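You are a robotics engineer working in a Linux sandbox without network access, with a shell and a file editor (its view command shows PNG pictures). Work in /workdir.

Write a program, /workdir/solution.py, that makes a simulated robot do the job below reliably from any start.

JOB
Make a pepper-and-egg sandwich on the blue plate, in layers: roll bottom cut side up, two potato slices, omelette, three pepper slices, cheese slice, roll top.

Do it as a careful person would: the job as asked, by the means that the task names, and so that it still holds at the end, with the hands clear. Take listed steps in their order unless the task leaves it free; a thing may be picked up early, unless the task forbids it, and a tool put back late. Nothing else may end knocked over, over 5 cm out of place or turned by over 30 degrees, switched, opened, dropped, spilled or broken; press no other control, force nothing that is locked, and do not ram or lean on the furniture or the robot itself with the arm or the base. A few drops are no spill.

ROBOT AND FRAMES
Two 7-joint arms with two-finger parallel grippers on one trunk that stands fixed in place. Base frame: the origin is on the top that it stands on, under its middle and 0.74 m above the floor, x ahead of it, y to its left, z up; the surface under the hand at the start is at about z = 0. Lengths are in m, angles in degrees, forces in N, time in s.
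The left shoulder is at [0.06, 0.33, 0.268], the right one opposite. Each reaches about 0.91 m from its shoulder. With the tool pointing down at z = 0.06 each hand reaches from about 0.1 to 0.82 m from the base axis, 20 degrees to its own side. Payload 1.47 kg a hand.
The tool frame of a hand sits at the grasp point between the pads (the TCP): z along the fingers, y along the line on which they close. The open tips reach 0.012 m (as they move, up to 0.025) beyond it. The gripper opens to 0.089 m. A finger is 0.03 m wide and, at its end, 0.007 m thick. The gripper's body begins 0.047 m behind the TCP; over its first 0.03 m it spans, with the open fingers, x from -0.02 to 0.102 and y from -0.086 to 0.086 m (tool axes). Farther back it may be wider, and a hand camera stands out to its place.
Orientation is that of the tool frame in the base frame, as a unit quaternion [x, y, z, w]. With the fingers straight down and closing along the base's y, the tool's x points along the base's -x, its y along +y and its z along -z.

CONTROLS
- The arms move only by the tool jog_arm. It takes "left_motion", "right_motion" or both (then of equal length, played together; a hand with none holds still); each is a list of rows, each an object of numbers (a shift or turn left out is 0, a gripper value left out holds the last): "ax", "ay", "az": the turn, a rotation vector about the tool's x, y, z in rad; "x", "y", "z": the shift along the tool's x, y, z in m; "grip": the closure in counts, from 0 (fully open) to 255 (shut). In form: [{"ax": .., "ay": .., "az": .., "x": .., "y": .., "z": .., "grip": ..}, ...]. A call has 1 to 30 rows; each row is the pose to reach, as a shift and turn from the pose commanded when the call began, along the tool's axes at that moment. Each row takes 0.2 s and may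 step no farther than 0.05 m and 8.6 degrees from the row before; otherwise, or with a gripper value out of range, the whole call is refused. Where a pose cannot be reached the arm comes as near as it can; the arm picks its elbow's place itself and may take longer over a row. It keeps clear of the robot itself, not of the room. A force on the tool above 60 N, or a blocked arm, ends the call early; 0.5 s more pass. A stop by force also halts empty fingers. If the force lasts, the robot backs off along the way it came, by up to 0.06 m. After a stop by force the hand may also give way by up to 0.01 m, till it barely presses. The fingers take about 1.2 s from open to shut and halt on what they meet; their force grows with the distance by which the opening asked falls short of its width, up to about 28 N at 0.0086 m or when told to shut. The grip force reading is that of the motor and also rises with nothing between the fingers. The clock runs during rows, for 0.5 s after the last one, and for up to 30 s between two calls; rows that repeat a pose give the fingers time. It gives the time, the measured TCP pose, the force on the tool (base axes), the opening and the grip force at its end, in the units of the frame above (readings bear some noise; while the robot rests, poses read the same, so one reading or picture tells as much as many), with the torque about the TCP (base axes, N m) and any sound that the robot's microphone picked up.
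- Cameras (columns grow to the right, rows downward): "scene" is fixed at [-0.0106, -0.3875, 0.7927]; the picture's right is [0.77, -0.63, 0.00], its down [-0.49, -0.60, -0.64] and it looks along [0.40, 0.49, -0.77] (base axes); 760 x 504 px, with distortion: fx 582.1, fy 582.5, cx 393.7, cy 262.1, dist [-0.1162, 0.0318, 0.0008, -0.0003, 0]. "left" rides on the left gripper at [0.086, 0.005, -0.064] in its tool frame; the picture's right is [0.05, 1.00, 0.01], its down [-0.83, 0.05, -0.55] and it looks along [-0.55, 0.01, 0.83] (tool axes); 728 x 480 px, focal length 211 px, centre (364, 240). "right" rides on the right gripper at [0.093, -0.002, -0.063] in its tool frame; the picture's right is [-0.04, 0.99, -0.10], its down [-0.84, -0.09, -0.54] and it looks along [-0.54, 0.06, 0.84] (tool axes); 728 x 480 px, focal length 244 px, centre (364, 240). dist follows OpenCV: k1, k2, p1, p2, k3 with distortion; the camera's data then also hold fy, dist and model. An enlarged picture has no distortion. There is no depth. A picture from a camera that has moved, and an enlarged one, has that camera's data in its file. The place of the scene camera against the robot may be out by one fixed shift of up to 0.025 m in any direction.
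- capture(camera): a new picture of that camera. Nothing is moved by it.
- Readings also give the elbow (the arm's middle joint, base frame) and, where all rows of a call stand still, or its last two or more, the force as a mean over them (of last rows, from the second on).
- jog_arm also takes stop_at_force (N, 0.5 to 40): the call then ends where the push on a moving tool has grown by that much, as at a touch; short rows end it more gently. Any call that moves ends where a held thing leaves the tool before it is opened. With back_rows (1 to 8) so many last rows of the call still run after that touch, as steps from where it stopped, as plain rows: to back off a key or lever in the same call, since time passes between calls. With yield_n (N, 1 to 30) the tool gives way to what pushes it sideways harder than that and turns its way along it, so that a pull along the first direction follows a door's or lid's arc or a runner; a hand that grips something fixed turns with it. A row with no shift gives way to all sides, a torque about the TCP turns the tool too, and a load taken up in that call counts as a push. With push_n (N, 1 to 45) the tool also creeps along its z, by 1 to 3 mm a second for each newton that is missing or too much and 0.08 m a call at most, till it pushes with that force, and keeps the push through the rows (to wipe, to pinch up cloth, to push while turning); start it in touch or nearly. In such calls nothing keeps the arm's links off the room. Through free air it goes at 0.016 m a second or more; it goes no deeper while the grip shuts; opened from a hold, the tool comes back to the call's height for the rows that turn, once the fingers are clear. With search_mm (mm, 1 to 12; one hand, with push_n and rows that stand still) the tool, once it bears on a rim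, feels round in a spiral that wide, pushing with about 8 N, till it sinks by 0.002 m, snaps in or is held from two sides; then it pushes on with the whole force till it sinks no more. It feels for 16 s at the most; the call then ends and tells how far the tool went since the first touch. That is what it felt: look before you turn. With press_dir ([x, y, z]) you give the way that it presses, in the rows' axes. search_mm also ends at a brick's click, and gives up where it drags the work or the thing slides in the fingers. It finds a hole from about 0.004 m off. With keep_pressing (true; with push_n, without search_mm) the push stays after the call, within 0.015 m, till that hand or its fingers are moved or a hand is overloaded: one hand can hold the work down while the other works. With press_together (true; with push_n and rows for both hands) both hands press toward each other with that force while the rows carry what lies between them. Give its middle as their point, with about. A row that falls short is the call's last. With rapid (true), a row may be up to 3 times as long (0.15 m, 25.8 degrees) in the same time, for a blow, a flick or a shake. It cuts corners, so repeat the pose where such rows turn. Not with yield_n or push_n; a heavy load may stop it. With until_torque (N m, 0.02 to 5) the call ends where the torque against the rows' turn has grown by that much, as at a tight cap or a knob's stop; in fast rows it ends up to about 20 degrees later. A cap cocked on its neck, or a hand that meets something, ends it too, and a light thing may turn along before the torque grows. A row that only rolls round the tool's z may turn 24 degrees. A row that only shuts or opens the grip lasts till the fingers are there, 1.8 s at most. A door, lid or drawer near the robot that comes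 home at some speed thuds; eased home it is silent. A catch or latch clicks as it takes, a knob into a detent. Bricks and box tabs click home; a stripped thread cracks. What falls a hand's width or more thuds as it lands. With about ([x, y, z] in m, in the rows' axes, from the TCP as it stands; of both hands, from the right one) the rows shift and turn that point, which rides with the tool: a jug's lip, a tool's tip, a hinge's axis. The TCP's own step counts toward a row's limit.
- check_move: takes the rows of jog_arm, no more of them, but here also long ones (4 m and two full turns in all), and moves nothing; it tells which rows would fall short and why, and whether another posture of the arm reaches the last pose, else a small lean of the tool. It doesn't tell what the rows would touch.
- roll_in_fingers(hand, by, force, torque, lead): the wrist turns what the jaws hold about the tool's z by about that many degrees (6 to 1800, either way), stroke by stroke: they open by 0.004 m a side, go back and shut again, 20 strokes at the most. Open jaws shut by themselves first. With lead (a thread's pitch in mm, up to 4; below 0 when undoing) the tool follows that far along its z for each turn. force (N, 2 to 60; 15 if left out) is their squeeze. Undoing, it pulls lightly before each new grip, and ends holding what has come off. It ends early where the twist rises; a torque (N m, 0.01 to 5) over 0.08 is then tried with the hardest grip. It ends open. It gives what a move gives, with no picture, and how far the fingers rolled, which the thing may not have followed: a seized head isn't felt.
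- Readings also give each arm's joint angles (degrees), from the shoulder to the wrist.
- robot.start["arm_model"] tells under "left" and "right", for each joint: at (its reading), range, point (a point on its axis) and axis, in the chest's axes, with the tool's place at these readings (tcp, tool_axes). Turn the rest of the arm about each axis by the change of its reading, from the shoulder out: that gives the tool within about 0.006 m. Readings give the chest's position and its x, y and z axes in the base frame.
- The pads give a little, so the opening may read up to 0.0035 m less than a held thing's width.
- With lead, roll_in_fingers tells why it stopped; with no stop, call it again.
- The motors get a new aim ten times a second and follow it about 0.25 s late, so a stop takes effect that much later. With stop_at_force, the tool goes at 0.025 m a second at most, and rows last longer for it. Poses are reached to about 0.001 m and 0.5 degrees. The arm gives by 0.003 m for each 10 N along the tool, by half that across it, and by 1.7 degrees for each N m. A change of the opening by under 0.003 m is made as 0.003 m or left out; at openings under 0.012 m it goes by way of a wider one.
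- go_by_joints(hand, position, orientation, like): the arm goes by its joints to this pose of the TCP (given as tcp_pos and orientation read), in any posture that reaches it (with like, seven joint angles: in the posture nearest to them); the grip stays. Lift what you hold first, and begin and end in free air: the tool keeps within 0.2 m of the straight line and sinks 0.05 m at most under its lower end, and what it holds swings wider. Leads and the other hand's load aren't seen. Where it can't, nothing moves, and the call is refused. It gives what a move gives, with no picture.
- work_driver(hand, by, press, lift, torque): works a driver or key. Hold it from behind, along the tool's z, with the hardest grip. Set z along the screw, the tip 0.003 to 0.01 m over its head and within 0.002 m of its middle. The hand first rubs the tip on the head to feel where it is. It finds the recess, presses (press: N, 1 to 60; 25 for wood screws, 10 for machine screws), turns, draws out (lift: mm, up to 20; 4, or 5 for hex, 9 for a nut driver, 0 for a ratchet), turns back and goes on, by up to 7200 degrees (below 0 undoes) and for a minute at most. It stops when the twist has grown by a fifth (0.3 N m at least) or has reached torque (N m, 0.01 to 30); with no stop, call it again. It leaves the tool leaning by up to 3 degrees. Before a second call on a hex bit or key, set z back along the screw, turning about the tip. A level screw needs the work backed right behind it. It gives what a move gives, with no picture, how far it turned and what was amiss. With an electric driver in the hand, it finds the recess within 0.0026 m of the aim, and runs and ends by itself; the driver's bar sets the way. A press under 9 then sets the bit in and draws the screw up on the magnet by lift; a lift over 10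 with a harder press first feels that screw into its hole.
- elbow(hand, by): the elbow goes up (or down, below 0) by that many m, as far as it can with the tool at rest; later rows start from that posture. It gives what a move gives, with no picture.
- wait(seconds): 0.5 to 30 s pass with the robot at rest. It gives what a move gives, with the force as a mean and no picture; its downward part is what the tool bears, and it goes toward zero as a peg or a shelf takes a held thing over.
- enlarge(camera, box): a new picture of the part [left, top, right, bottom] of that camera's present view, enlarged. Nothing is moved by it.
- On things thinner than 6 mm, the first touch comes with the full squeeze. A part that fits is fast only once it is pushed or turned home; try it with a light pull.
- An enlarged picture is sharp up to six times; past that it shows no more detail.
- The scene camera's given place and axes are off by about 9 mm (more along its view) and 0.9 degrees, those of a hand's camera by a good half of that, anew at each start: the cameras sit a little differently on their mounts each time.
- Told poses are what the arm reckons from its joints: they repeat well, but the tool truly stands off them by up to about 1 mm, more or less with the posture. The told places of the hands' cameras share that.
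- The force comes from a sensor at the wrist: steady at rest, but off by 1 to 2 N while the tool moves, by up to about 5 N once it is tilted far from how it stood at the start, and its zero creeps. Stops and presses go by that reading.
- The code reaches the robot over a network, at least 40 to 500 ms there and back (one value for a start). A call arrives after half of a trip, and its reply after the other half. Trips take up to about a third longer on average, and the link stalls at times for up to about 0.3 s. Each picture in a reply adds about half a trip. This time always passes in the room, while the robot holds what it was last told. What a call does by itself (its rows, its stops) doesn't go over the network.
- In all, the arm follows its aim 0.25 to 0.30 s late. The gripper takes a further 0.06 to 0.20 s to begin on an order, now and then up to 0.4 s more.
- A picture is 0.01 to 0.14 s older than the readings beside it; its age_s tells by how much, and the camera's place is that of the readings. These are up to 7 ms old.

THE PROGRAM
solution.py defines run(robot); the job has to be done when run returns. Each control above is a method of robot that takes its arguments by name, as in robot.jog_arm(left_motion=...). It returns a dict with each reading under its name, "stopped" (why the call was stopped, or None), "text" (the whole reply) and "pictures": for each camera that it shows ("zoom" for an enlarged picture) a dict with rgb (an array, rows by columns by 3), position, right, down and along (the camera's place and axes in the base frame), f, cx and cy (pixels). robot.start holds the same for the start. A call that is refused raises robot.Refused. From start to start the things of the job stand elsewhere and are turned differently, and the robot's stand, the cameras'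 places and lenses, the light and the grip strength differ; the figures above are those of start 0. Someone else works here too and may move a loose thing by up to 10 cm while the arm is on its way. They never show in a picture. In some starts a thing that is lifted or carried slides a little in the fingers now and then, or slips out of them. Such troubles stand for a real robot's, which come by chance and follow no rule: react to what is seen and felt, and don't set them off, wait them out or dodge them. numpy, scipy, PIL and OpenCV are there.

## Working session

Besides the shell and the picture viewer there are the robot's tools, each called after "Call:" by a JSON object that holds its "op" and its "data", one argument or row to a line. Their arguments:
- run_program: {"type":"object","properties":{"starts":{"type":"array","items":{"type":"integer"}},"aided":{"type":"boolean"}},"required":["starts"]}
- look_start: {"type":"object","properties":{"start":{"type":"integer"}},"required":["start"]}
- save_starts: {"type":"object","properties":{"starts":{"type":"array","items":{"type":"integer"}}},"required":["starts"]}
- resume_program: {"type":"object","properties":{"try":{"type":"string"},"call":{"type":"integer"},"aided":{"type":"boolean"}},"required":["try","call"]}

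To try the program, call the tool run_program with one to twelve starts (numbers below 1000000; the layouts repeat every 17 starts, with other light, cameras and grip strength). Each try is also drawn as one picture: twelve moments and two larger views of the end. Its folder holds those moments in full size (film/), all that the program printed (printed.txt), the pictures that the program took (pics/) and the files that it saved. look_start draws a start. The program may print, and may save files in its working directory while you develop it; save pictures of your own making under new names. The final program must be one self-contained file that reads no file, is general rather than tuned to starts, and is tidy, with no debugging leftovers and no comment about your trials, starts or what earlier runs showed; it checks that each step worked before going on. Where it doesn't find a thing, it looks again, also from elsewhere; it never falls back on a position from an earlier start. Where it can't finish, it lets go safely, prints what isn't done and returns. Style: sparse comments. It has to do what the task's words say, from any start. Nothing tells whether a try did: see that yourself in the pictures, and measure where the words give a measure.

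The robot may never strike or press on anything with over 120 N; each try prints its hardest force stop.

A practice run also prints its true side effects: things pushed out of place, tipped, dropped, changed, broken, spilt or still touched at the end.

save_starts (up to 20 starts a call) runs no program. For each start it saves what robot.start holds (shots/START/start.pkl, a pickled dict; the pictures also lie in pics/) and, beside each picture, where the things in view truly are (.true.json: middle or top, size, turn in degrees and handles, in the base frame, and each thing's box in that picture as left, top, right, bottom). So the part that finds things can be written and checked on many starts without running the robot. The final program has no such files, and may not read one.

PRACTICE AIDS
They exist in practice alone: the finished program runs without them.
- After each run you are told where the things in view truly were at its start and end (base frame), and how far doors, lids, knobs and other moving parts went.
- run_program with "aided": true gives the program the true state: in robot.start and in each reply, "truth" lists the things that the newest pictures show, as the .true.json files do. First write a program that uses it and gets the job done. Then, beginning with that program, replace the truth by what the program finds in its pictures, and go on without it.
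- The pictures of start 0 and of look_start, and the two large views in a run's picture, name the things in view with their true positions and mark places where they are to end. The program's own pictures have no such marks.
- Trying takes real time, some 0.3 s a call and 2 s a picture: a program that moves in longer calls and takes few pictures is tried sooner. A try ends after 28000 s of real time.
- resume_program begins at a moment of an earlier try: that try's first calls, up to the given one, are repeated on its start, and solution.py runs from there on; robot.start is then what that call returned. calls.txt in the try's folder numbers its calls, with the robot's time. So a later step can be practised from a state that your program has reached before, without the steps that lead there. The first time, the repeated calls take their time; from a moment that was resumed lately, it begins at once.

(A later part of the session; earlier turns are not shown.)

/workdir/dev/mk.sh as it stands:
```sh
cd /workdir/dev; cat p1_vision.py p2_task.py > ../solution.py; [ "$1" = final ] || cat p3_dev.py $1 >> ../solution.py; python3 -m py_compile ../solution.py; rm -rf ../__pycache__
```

View /workdir/dev/o.png

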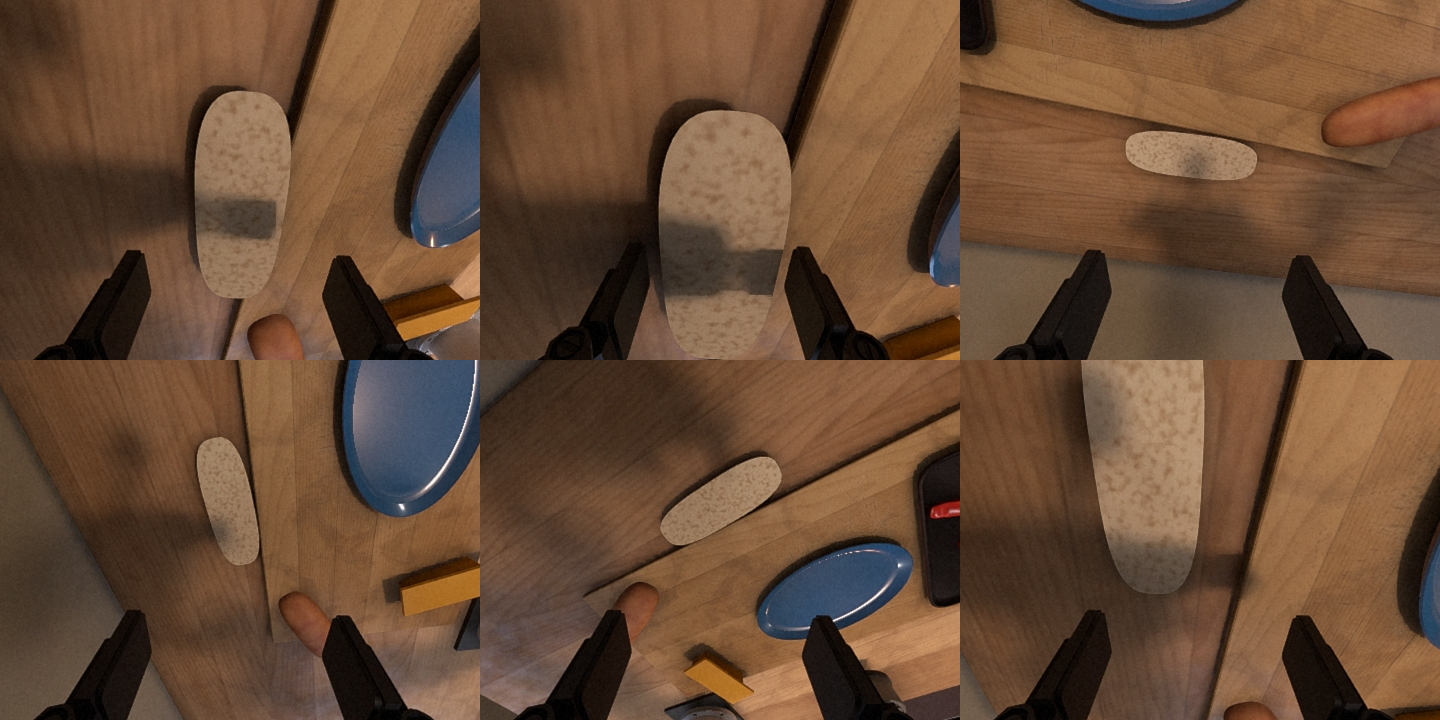

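```bash
cd /workdir; bash dev/mk.sh final; cp solution.py dev/final_049.txt; diff dev/final_033.txt solution.py; awk 'length>120' solution.py | wc -l
```

```text
597c597,598
<         """Closes in one go, since jaws that halt just short of the opening asked drive on hard; then eases off."""
---
>         """Closes in one go, since jaws that halt just short of the opening asked drive on hard; then eases off.
>         Returns how far short they halted."""
601c602,603
<         if self.opening > self.asked + 2.8 * MM:
---
>         short = self.opening - self.asked
>         if short > 2.8 * MM:
603c605
<         return self.holds
---
>         return short
618,619c620,621
< PINCH = {BOTTOM: 14.3 * MM, POTATO: 3.8 * MM, OMELETTE: 4.1 * MM, PEPPER: 4.1 * MM, CHEESE: 3.2 * MM,
<          LID: 13.7 * MM}  # how far under its seen width the jaws are sent
---
> PINCH = {BOTTOM: 15.3 * MM, POTATO: 3.8 * MM, OMELETTE: 4.6 * MM, PEPPER: 4.1 * MM, CHEESE: 3.2 * MM,
>          LID: 14.9 * MM}  # how far under its seen width the jaws are sent
655a658
>         self.pinches = dict(PINCH)
913c916,917
<         closed = grip.width - PINCH[thing.kind] + 2.5 * MM
---
>         asked = grip.width - self.pinches[thing.kind]
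>         closed = asked + 2.5 * MM
938c942,943
<         if not hand.pinch(grip.width - PINCH[thing.kind]):
---
>         firmness = hand.pinch(asked)
>         if not hand.holds:
940a946,947
>         if thing.kind is BOTTOM:  # the top of a firm roll needs less of a pinch
>             self.pinches[LID] = PINCH[LID] - np.interp(firmness, (2.8 * MM, 4.8 * MM), (0, 3 * MM))
0
```

Call:
{"op": "run_program", "data": {
  "starts": [200,201,202,203,204,205,206,207,208,209]
}}

```text
start 200: the program ran to its end; ended at 534 s after 283 calls; force stops 0; side effects: none; picture: runs/049_start200/film.png
truly, at the start (base frame, m): roll bottom middle [0.517, 0.211, 0.008], turned -73.0 degrees; potato slice middle [0.359, -0.336, 0.021], turned 146.0 degrees; potato slice middle [0.453, -0.311, 0.021], turned -156.0 degrees; omelette middle [0.292, -0.249, 0.023], turned -102.0 degrees; roasted pepper slice middle [0.357, -0.212, 0.02], turned -93.0 degrees; roasted pepper slice middle [0.405, -0.199, 0.02], turned -73.0 degrees; roasted pepper slice middle [0.456, -0.203, 0.02], turned 102.0 degrees; cheese slice middle [0.254, 0.196, 0.037], turned 2.0 degrees; roll top middle [0.382, 0.247, 0.025], turned 123.0 degrees; blue oval plate middle [0.315, -0.001, 0.02], turned -97.0 degrees; black griddle middle [0.356, -0.261, 0.019], turned 91.0 degrees; cheddar block middle [0.25, 0.197, 0.023], turned -152.0 degrees; beech cutting board middle [0.346, -0.041, 0.006], turned -87.0 degrees
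truly, at the end (base frame, m): roll bottom middle [0.316, -0.001, 0.025], turned -97.0 degrees; potato slice middle [0.312, -0.036, 0.039], turned 138.0 degrees; omelette middle [0.317, -0.002, 0.052], turned -96.0 degrees; roasted pepper slice middle [0.314, -0.036, 0.063], turned -7.0 degrees; roasted pepper slice middle [0.321, 0.036, 0.063], turned -6.0 degrees; roasted pepper slice middle [0.316, 0.0, 0.063], turned 173.0 degrees; cheese slice middle [0.316, -0.001, 0.07], turned -96.0 degrees; roll top middle [0.316, -0.001, 0.086], turned 83.0 degrees; blue oval plate middle [0.315, -0.001, 0.02], turned -97.0 degrees; black griddle middle [0.356, -0.261, 0.019], turned 91.0 degrees; cheddar block middle [0.251, 0.196, 0.023], turned -152.0 degrees; beech cutting board middle [0.346, -0.041, 0.006], turned -87.0 degrees
Trying again: the roll bottom has something in the fingers' way.
Trying again: the pepper slice is no longer where it was seen.

start 201: the program ran to its end; ended at 515 s after 249 calls; force stops 0; side effects: none; picture: runs/049_start201/film.png
truly, at the start (base frame, m): roll bottom middle [0.436, 0.239, 0.012], turned -35.0 degrees; potato slice middle [0.343, -0.29, 0.013], turned -120.0 degrees; potato slice middle [0.41, -0.312, 0.013], turned -22.0 degrees; omelette middle [0.253, -0.256, 0.015], turned 89.0 degrees; roasted pepper slice middle [0.319, -0.198, 0.012], turned -82.0 degrees; roasted pepper slice middle [0.367, -0.191, 0.012], turned 112.0 degrees; roasted pepper slice middle [0.418, -0.155, 0.012], turned 105.0 degrees; cheese slice middle [0.229, 0.207, 0.03], turned 113.0 degrees; roll top middle [0.317, 0.23, 0.017], turned 98.0 degrees; blue oval plate middle [0.283, 0.022, 0.012], turned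 -102.0 degrees; black griddle middle [0.322, -0.243, 0.01], turned 97.0 degrees; beech cutting board middle [0.312, -0.016, -0.002], turned -88.0 degrees; cheddar block middle [0.224, 0.208, 0.015], turned 107.0 degrees
truly, at the end (base frame, m): roll bottom middle [0.283, 0.021, 0.017], turned -101.0 degrees; potato slice middle [0.275, -0.013, 0.031], turned -101.0 degrees; omelette middle [0.283, 0.022, 0.045], turned 78.0 degrees; roasted pepper slice middle [0.29, 0.057, 0.057], turned -11.0 degrees; roasted pepper slice middle [0.281, 0.022, 0.057], turned -11.0 degrees; roasted pepper slice middle [0.274, -0.013, 0.057], turned -12.0 degrees; cheese slice middle [0.28, 0.021, 0.064], turned -101.0 degrees; roll top middle [0.282, 0.022, 0.08], turned 79.0 degrees; blue oval plate middle [0.283, 0.022, 0.012], turned -102.0 degrees; black griddle middle [0.322, -0.243, 0.01], turned 97.0 degrees; beech cutting board middle [0.312, -0.016, -0.002], turned -88.0 degrees; cheddar block middle [0.224, 0.208, 0.015], turned 107.0 degrees

start 202: the program ran to its end; ended at 458 s after 253 calls; force stops 0; side effects: none; picture: runs/049_start202/film.png
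truly, at the start (base frame, m): roll bottom middle [0.471, 0.027, 0.011], turned -93.0 degrees; potato slice middle [0.421, -0.306, 0.012], turned 12.0 degrees; potato slice middle [0.504, -0.287, 0.012], turned -14.0 degrees; omelette middle [0.327, -0.256, 0.014], turned -88.0 degrees; roasted pepper slice middle [0.369, -0.179, 0.011], turned -43.0 degrees; roasted pepper slice middle [0.432, -0.179, 0.011], turned -68.0 degrees; roasted pepper slice middle [0.475, -0.165, 0.011], turned 138.0 degrees; cheese slice middle [0.232, 0.188, 0.027], turned 111.0 degrees; roll top middle [0.316, 0.263, 0.016], turned -35.0 degrees; blue oval plate middle [0.34, -0.004, 0.011], turned -79.0 degrees; black griddle middle [0.397, -0.254, 0.009], turned 101.0 degrees; cheddar block middle [0.228, 0.187, 0.013], turned -84.0 degrees; beech cutting board middle [0.38, -0.036, -0.003], turned -82.0 degrees
truly, at the end (base frame, m): roll bottom middle [0.341, -0.004, 0.016], turned -79.0 degrees; potato slice middle [0.346, -0.039, 0.029], turned -75.0 degrees; omelette middle [0.339, -0.005, 0.042], turned -78.0 degrees; roasted pepper slice middle [0.333, 0.033, 0.054], turned 12.0 degrees; roasted pepper slice middle [0.347, -0.038, 0.054], turned 12.0 degrees; roasted pepper slice middle [0.338, -0.004, 0.054], turned -168.0 degrees; cheese slice middle [0.338, -0.003, 0.061], turned 102.0 degrees; roll top middle [0.341, -0.003, 0.077], turned -79.0 degrees; blue oval plate middle [0.34, -0.004, 0.011], turned -79.0 degrees; black griddle middle [0.397, -0.254, 0.009], turned 101.0 degrees; cheddar block middle [0.228, 0.187, 0.013], turned -84.0 degrees; beech cutting board middle [0.38, -0.036, -0.003], turned -82.0 degrees

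start 203: the program ran to its end; ended at 546 s after 254 calls; force stops 0; side effects: none; picture: runs/049_start203/film.png
truly, at the start (base frame, m): roll bottom middle [0.55, 0.145, 0.01], turned 51.0 degrees; potato slice middle [0.336, -0.313, 0.015], turned 149.0 degrees; potato slice middle [0.411, -0.296, 0.015], turned -28.0 degrees; omelette middle [0.264, -0.225, 0.016], turned -98.0 degrees; roasted pepper slice middle [0.349, -0.164, 0.013], turned 68.0 degrees; roasted pepper slice middle [0.382, -0.189, 0.013], turned 47.0 degrees; roasted pepper slice middle [0.438, -0.199, 0.013], turned -150.0 degrees; cheese slice middle [0.3, 0.245, 0.033], turned -104.0 degrees; roll top middle [0.4, 0.252, 0.019], turned -84.0 degrees; blue oval plate middle [0.341, 0.025, 0.014], turned -92.0 degrees; black griddle middle [0.334, -0.233, 0.011], turned 84.0 degrees; cheddar block middle [0.296, 0.247, 0.018], turned 84.0 degrees; beech cutting board middle [0.362, -0.008, 0.0], turned -96.0 degrees
truly, at the end (base frame, m): roll bottom middle [0.341, 0.026, 0.019], turned -92.0 degrees; potato slice middle [0.34, -0.011, 0.033], turned 88.0 degrees; potato slice middle [0.342, 0.062, 0.033], turned -91.0 degrees; omelette middle [0.342, 0.025, 0.046], turned -92.0 degrees; roasted pepper slice middle [0.342, 0.027, 0.058], turned 178.0 degrees; roasted pepper slice middle [0.34, -0.008, 0.058], turned 178.0 degrees; roasted pepper slice middle [0.342, 0.062, 0.058], turned -3.0 degrees; cheese slice middle [0.341, 0.026, 0.065], turned -92.0 degrees; roll top middle [0.341, 0.027, 0.081], turned -92.0 degrees; blue oval plate middle [0.341, 0.025, 0.014], turned -92.0 degrees; black griddle middle [0.334, -0.233, 0.011], turned 84.0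 degrees; cheddar block middle [0.296, 0.247, 0.018], turned 84.0 degrees; beech cutting board middle [0.362, -0.008, 0.0], turned -96.0 degrees

start 204: the program ran to its end; ended at 476 s after 286 calls; force stops 0; side effects: none; picture: runs/049_start204/film.png
truly, at the start (base frame, m): roll bottom middle [0.545, 0.188, 0.009], turned 91.0 degrees; potato slice middle [0.345, -0.279, 0.021], turned -19.0 degrees; potato slice middle [0.44, -0.273, 0.021], turned -7.0 degrees; omelette middle [0.261, -0.18, 0.023], turned 91.0 degrees; roasted pepper slice middle [0.33, -0.156, 0.02], turned -48.0 degrees; roasted pepper slice middle [0.376, -0.144, 0.02], turned 125.0 degrees; roasted pepper slice middle [0.446, -0.178, 0.02], turned -83.0 degrees; cheese slice middle [0.245, 0.243, 0.038], turned 107.0 degrees; roll top middle [0.168, 0.214, 0.019], turned 90.0 degrees; blue oval plate middle [0.312, 0.048, 0.02], turned -74.0 degrees; beech cutting board middle [0.34, 0.001, 0.006], turned -89.0 degrees; black griddle middle [0.339, -0.207, 0.018], turned 87.0 degrees; cheddar block middle [0.242, 0.247, 0.024], turned 97.0 degrees
truly, at the end (base frame, m): roll bottom middle [0.314, 0.048, 0.025], turned 106.0 degrees; potato slice middle [0.322, 0.015, 0.039], turned -74.0 degrees; omelette middle [0.312, 0.05, 0.052], turned 105.0 degrees; roasted pepper slice middle [0.305, 0.084, 0.064], turned 16.0 degrees; roasted pepper slice middle [0.313, 0.049, 0.064], turned -164.0 degrees; roasted pepper slice middle [0.323, 0.014, 0.064], turned 16.0 degrees; cheese slice middle [0.312, 0.047, 0.071], turned 105.0 degrees; roll top middle [0.312, 0.051, 0.087], turned 106.0 degrees; blue oval plate middle [0.312, 0.048, 0.02],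 turned -74.0 degrees; beech cutting board middle [0.34, 0.001, 0.006], turned -89.0 degrees; black griddle middle [0.339, -0.207, 0.018], turned 87.0 degrees; cheddar block middle [0.242, 0.247, 0.024], turned 97.0 degrees
Trying again: the right hand does not reach [0.157 0.208 0.09 ].
Trying again: the right hand does not reach [0.157 0.208 0.09 ].

start 205: the program ran to its end; ended at 448 s after 247 calls; force stops 0; side effects: none; picture: runs/049_start205/film.png
truly, at the start (base frame, m): roll bottom middle [0.339, 0.295, 0.018], turned 87.0 degrees; potato slice middle [0.315, -0.305, 0.019], turned 137.0 degrees; potato slice middle [0.389, -0.345, 0.019], turned -23.0 degrees; omelette middle [0.237, -0.266, 0.021], turned 88.0 degrees; roasted pepper slice middle [0.318, -0.204, 0.018], turned -98.0 degrees; roasted pepper slice middle [0.363, -0.228, 0.018], turned -69.0 degrees; roasted pepper slice middle [0.406, -0.235, 0.018], turned 120.0 degrees; cheese slice middle [0.232, 0.186, 0.037], turned -99.0 degrees; roll top middle [0.46, -0.044, 0.02], turned 71.0 degrees; blue oval plate middle [0.287, -0.008, 0.018], turned -104.0 degrees; black griddle middle [0.306, -0.266, 0.016], turned 90.0 degrees; beech cutting board middle [0.305, -0.043, 0.004], turned -90.0 degrees; cheddar block middle [0.23, 0.187, 0.022], turned 92.0 degrees
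truly, at the end (base frame, m): roll bottom middle [0.286, -0.009, 0.023], turned 77.0 degrees; potato slice middle [0.278, -0.046, 0.037], turned -102.0 degrees; omelette middle [0.287, -0.008, 0.05], turned 76.0 degrees; roasted pepper slice middle [0.295, 0.026, 0.062], turned -15.0 degrees; roasted pepper slice middle [0.278, -0.044, 0.062], turned 167.0 degrees; roasted pepper slice middle [0.287, -0.009, 0.062], turned -13.0 degrees; cheese slice middle [0.287, -0.008, 0.069], turned -104.0 degrees; roll top middle [0.287, -0.008, 0.085], turned 76.0 degrees; blue oval plate middle [0.287, -0.008, 0.018], turned -104.0 degrees; black griddle middle [0.306, -0.266, 0.016], turned 90.0 degrees; beech cutting board middle [0.305, -0.043, 0.004], turned -90.0 degrees; cheddar block middle [0.23, 0.187, 0.022], turned 92.0 degrees

start 206: the program ran to its end; ended at 581 s after 267 calls; force stops 0; side effects: none; picture: runs/049_start206/film.png
truly, at the start (base frame, m): roll bottom middle [0.471, -0.017, 0.008], turned -88.0 degrees; potato slice middle [0.287, -0.359, 0.021], turned 34.0 degrees; potato slice middle [0.385, -0.368, 0.021], turned -12.0 degrees; omelette middle [0.219, -0.293, 0.023], turned -87.0 degrees; roasted pepper slice middle [0.292, -0.241, 0.02], turned -95.0 degrees; roasted pepper slice middle [0.339, -0.252, 0.02], turned 118.0 degrees; roasted pepper slice middle [0.385, -0.236, 0.02], turned 116.0 degrees; cheese slice middle [0.197, 0.18, 0.036], turned -93.0 degrees; roll top middle [0.272, 0.179, 0.025], turned 80.0 degrees; blue oval plate middle [0.261, -0.046, 0.02], turned -91.0 degrees; black griddle middle [0.29, -0.293, 0.018], turned 89.0 degrees; beech cutting board middle [0.289, -0.065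, 0.006], turned -91.0 degrees
truly, at the end (base frame, m): roll bottom middle [0.262, -0.047, 0.025], turned -90.0 degrees; potato slice middle [0.263, -0.01, 0.039], turned 91.0 degrees; potato slice middle [0.263, -0.082, 0.039], turned 92.0 degrees; omelette middle [0.263, -0.046, 0.051], turned -90.0 degrees; roasted pepper slice middle [0.262, -0.046, 0.063], turned 0.0 degrees; roasted pepper slice middle [0.262, -0.011, 0.063], turned 0.0 degrees; roasted pepper slice middle [0.262, -0.083, 0.063], turned 0.0 degrees; cheese slice middle [0.263, -0.046, 0.069], turned -89.0 degrees; roll top middle [0.263, -0.044, 0.085], turned 91.0 degrees; blue oval plate middle [0.261, -0.046, 0.02], turned -91.0 degrees; black griddle middle [0.29, -0.293, 0.018], turned 89.0 degrees; beech cutting board middle [0.289, -0.065, 0.006], turned -91.0 degrees
Trying again: the roll bottom is no longer where it was seen.

start 207: the program ran to its end; ended at 470 s after 254 calls; force stops 0; side effects: none; picture: runs/049_start207/film.png
truly, at the start (base frame, m): roll bottom middle [0.398, 0.196, 0.016], turned 91.0 degrees; potato slice middle [0.371, -0.256, 0.017], turned 105.0 degrees; potato slice middle [0.443, -0.268, 0.017], turned -19.0 degrees; omelette middle [0.279, -0.232, 0.019], turned 90.0 degrees; roasted pepper slice middle [0.331, -0.16, 0.015], turned -76.0 degrees; roasted pepper slice middle [0.385, -0.179, 0.015], turned -89.0 degrees; roasted pepper slice middle [0.429, -0.132, 0.015], turned 135.0 degrees; cheese slice middle [0.222, 0.249, 0.035], turned -87.0 degrees; roll top middle [0.307, 0.277, 0.021], turned 111.0 degrees; blue oval plate middle [0.289, 0.052, 0.016], turned -101.0 degrees; cheddar block middle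 [0.222, 0.252, 0.02], turned 102.0 degrees; black griddle middle [0.343, -0.217, 0.014], turned 104.0 degrees; beech cutting board middle [0.319, 0.016, 0.001], turned -85.0 degrees
truly, at the end (base frame, m): roll bottom middle [0.291, 0.051, 0.021], turned 79.0 degrees; potato slice middle [0.284, 0.017, 0.035], turned -99.0 degrees; omelette middle [0.291, 0.053, 0.048], turned 79.0 degrees; roasted pepper slice middle [0.292, 0.051, 0.06], turned -10.0 degrees; roasted pepper slice middle [0.298, 0.087, 0.06], turned -11.0 degrees; roasted pepper slice middle [0.283, 0.016, 0.06], turned -11.0 degrees; cheese slice middle [0.289, 0.051, 0.066], turned -102.0 degrees; roll top middle [0.29, 0.051, 0.082], turned 79.0 degrees; blue oval plate middle [0.289, 0.052, 0.016], turned -101.0 degrees; cheddar block middle [0.222, 0.252, 0.02], turned 102.0 degrees; black griddle middle [0.343, -0.217, 0.014], turned 104.0 degrees; beech cutting board middle [0.319, 0.016, 0.001], turned -85.0 degrees

start 208: the program ran to its end; ended at 515 s after 275 calls; force stops 0; side effects: none; picture: runs/049_start208/film.png
truly, at the start (base frame, m): roll bottom middle [0.531, 0.015, 0.007], turned 113.0 degrees; potato slice middle [0.413, -0.276, 0.012], turned 68.0 degrees; potato slice middle [0.427, -0.2, 0.012], turned -121.0 degrees; omelette middle [0.343, -0.354, 0.014], turned -168.0 degrees; roasted pepper slice middle [0.287, -0.29, 0.011], turned -15.0 degrees; roasted pepper slice middle [0.284, -0.24, 0.011], turned 180.0 degrees; roasted pepper slice middle [0.294, -0.191, 0.011], turned 168.0 degrees; cheese slice middle [0.297, 0.199, 0.029], turned -174.0 degrees; roll top middle [0.465, 0.294, 0.016], turned -10.0 degrees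; blue oval plate middle [0.322, -0.023, 0.011], turned -76.0 degrees; black griddle middle [0.363, -0.284, 0.009], turned -177.0 degrees; cheddar block middle [0.294, 0.194, 0.014], turned 161.0 degrees; beech cutting board middle [0.366, -0.052, -0.004], turned -93.0 degrees
truly, at the end (base frame, m): roll bottom middle [0.324, -0.023, 0.015], turned 104.0 degrees; potato slice middle [0.316, 0.011, 0.029], turned 105.0 degrees; potato slice middle [0.334, -0.06, 0.029], turned -74.0 degrees; omelette middle [0.324, -0.025, 0.042], turned -76.0 degrees; roasted pepper slice middle [0.321, -0.023, 0.054], turned -166.0 degrees; roasted pepper slice middle [0.314, 0.011, 0.054], turned 15.0 degrees; roasted pepper slice middle [0.331, -0.057, 0.054], turned -166.0 degrees; cheese slice middle [0.323, -0.023, 0.062], turned -76.0 degrees; roll top middle [0.323, -0.025, 0.078], turned -76.0 degrees; blue oval plate middle [0.322, -0.023, 0.011], turned -76.0 degrees; black griddle middle [0.363, -0.284, 0.009], turned -177.0 degrees; cheddar block middle [0.294, 0.194, 0.014], turned 161.0 degrees; beech cutting board middle [0.366, -0.052, -0.004], turned -93.0 degrees
Trying again: the omelette has something in the fingers' way.

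start 209: the program ran to its end; ended at 568 s after 270 calls; force stops 0; side effects: none; picture: runs/049_start209/film.png
truly, at the start (base frame, m): roll bottom middle [0.523, 0.082, 0.006], turned 148.0 degrees; potato slice middle [0.319, -0.36, 0.011], turned -24.0 degrees; potato slice middle [0.406, -0.358, 0.011], turned 11.0 degrees; omelette middle [0.252, -0.319, 0.013], turned -92.0 degrees; roasted pepper slice middle [0.313, -0.282, 0.01], turned -111.0 degrees; roasted pepper slice middle [0.358, -0.269, 0.01], turned 58.0 degrees; roasted pepper slice middle [0.433, -0.26, 0.01], turned -79.0 degrees; cheese slice middle [0.272, 0.159, 0.027], turned -65.0 degrees; roll top middle [0.408, 0.25, 0.015], turned 67.0 degrees; blue oval plate middle [0.311, -0.05, 0.01], turned -105.0 degrees; black griddle middle [0.315, -0.308, 0.008], turned 88.0 degrees; cheddar block middle [0.277, 0.157, 0.013], turned 117.0 degrees; beech cutting board middle [0.334, -0.083, -0.004], turned -92.0 degrees
truly, at the end (base frame, m): roll bottom middle [0.312, -0.048, 0.015], turned 75.0 degrees; potato slice middle [0.322, -0.012, 0.029], turned 75.0 degrees; omelette middle [0.312, -0.048, 0.042], turned -104.0 degrees; roasted pepper slice middle [0.314, -0.049, 0.054], turned -15.0 degrees; roasted pepper slice middle [0.323, -0.012, 0.054], turned 165.0 degrees; roasted pepper slice middle [0.304, -0.084, 0.054], turned -15.0 degrees; cheese slice middle [0.311, -0.051, 0.061], turned -105.0 degrees; roll top middle [0.311, -0.05, 0.077], turned 75.0 degrees; blue oval plate middle [0.311, -0.05, 0.01], turned -105.0 degrees; black griddle middle [0.315, -0.308, 0.008], turned 88.0 degrees; cheddar block middle [0.277, 0.157, 0.013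], turned 117.0 degrees; beech cutting board middle [0.334, -0.083, -0.004], turned -92.0 degrees
Trying again: the pepper slice has something in the fingers' way.
```

```bash
cd /workdir; tail -75 runs/049_start204/calls.txt | awk '{if(NR>1)printf "%d:%.1f%s ",$1,$2-p,substr($4,1,2); p=$2}'; echo; cat dev/layers.py; ls runs/049_start204/film; grep -l 'does not reach' runs/0[234]*/printed.txt
```

```text
213:1.0jo 214:1.4jo 215:2.2jo 216:1.8jo 217:0.1ca 218:1.0el 219:0.0ch 220:0.1ch 221:0.0ch 222:0.1ch 223:0.1ch 224:0.9el 225:4.8jo 226:4.8jo 227:1.2el 228:0.8jo 229:1.0el 230:0.0ch 231:0.1ch 232:0.0ch 233:0.1ch 234:0.1ch 235:0.8el 236:1.0jo 237:0.9el 238:0.8jo 239:1.0el 240:0.0ch 241:0.1ch 242:0.0ch 243:0.1ch 244:0.0ch 245:0.1ch 246:0.0ch 247:0.1ch 248:0.1ch 249:0.0ch 250:0.1ch 251:0.0ch 252:0.9el 253:5.7jo 254:5.3jo 255:1.1el 256:0.1ch 257:0.0ch 258:0.1ch 259:0.0ch 260:0.1ch 261:4.0jo 262:1.6el 263:1.4jo 264:0.0ca 265:1.9jo 266:1.4jo 267:4.5jo 268:1.0jo 269:0.1ca 270:1.6jo 271:2.8jo 272:3.2jo 273:0.1ca 274:1.4jo 275:1.3jo 276:1.1jo 277:1.0jo 278:1.6jo 279:2.2jo 280:1.6jo 281:0.1ca 282:1.7jo 283:6.2jo 284:0.9el 285:1.0jo 286:5.6jo 
import sys,glob,cv2,json,numpy as np
cols=[]
for d in sorted(glob.glob('/workdir/runs/'+sys.argv[1])):
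    fs=sorted(glob.glob(d+'/pics/*.png'),key=lambda f:int(f.split('/')[-1].split('_')[0]))
    extra=dict(a.split('=') for a in sys.argv[2:]).get(d.split('start')[-1],'0,0').split(',')
    ims=[]
    for k in (-25-int(extra[0]),-9-int(extra[1]),-1):
        im=cv2.imread(fs[k])[70:330,234:494]; im=(255*(im/255.)**0.7).astype(np.uint8)
        im=cv2.resize(im,(190,190),interpolation=cv2.INTER_AREA); ims.append(im)
    cv2.putText(ims[0],d.split('start')[-1],(4,16),0,.55,(255,255,255),2); cols.append(np.vstack(ims)); print(d[-3:],len(fs),end='; ')
cv2.imwrite('/workdir/dev/o.png',np.hstack(cols))
00_0s.png
01_26s.png
02_46s.png
03_79s.png
04_107s.png
05_136s.png
06_160s.png
07_205s.png
08_260s.png
09_323s.png
10_387s.png
11_476s.png
runs/049_start204/printed.txt
```

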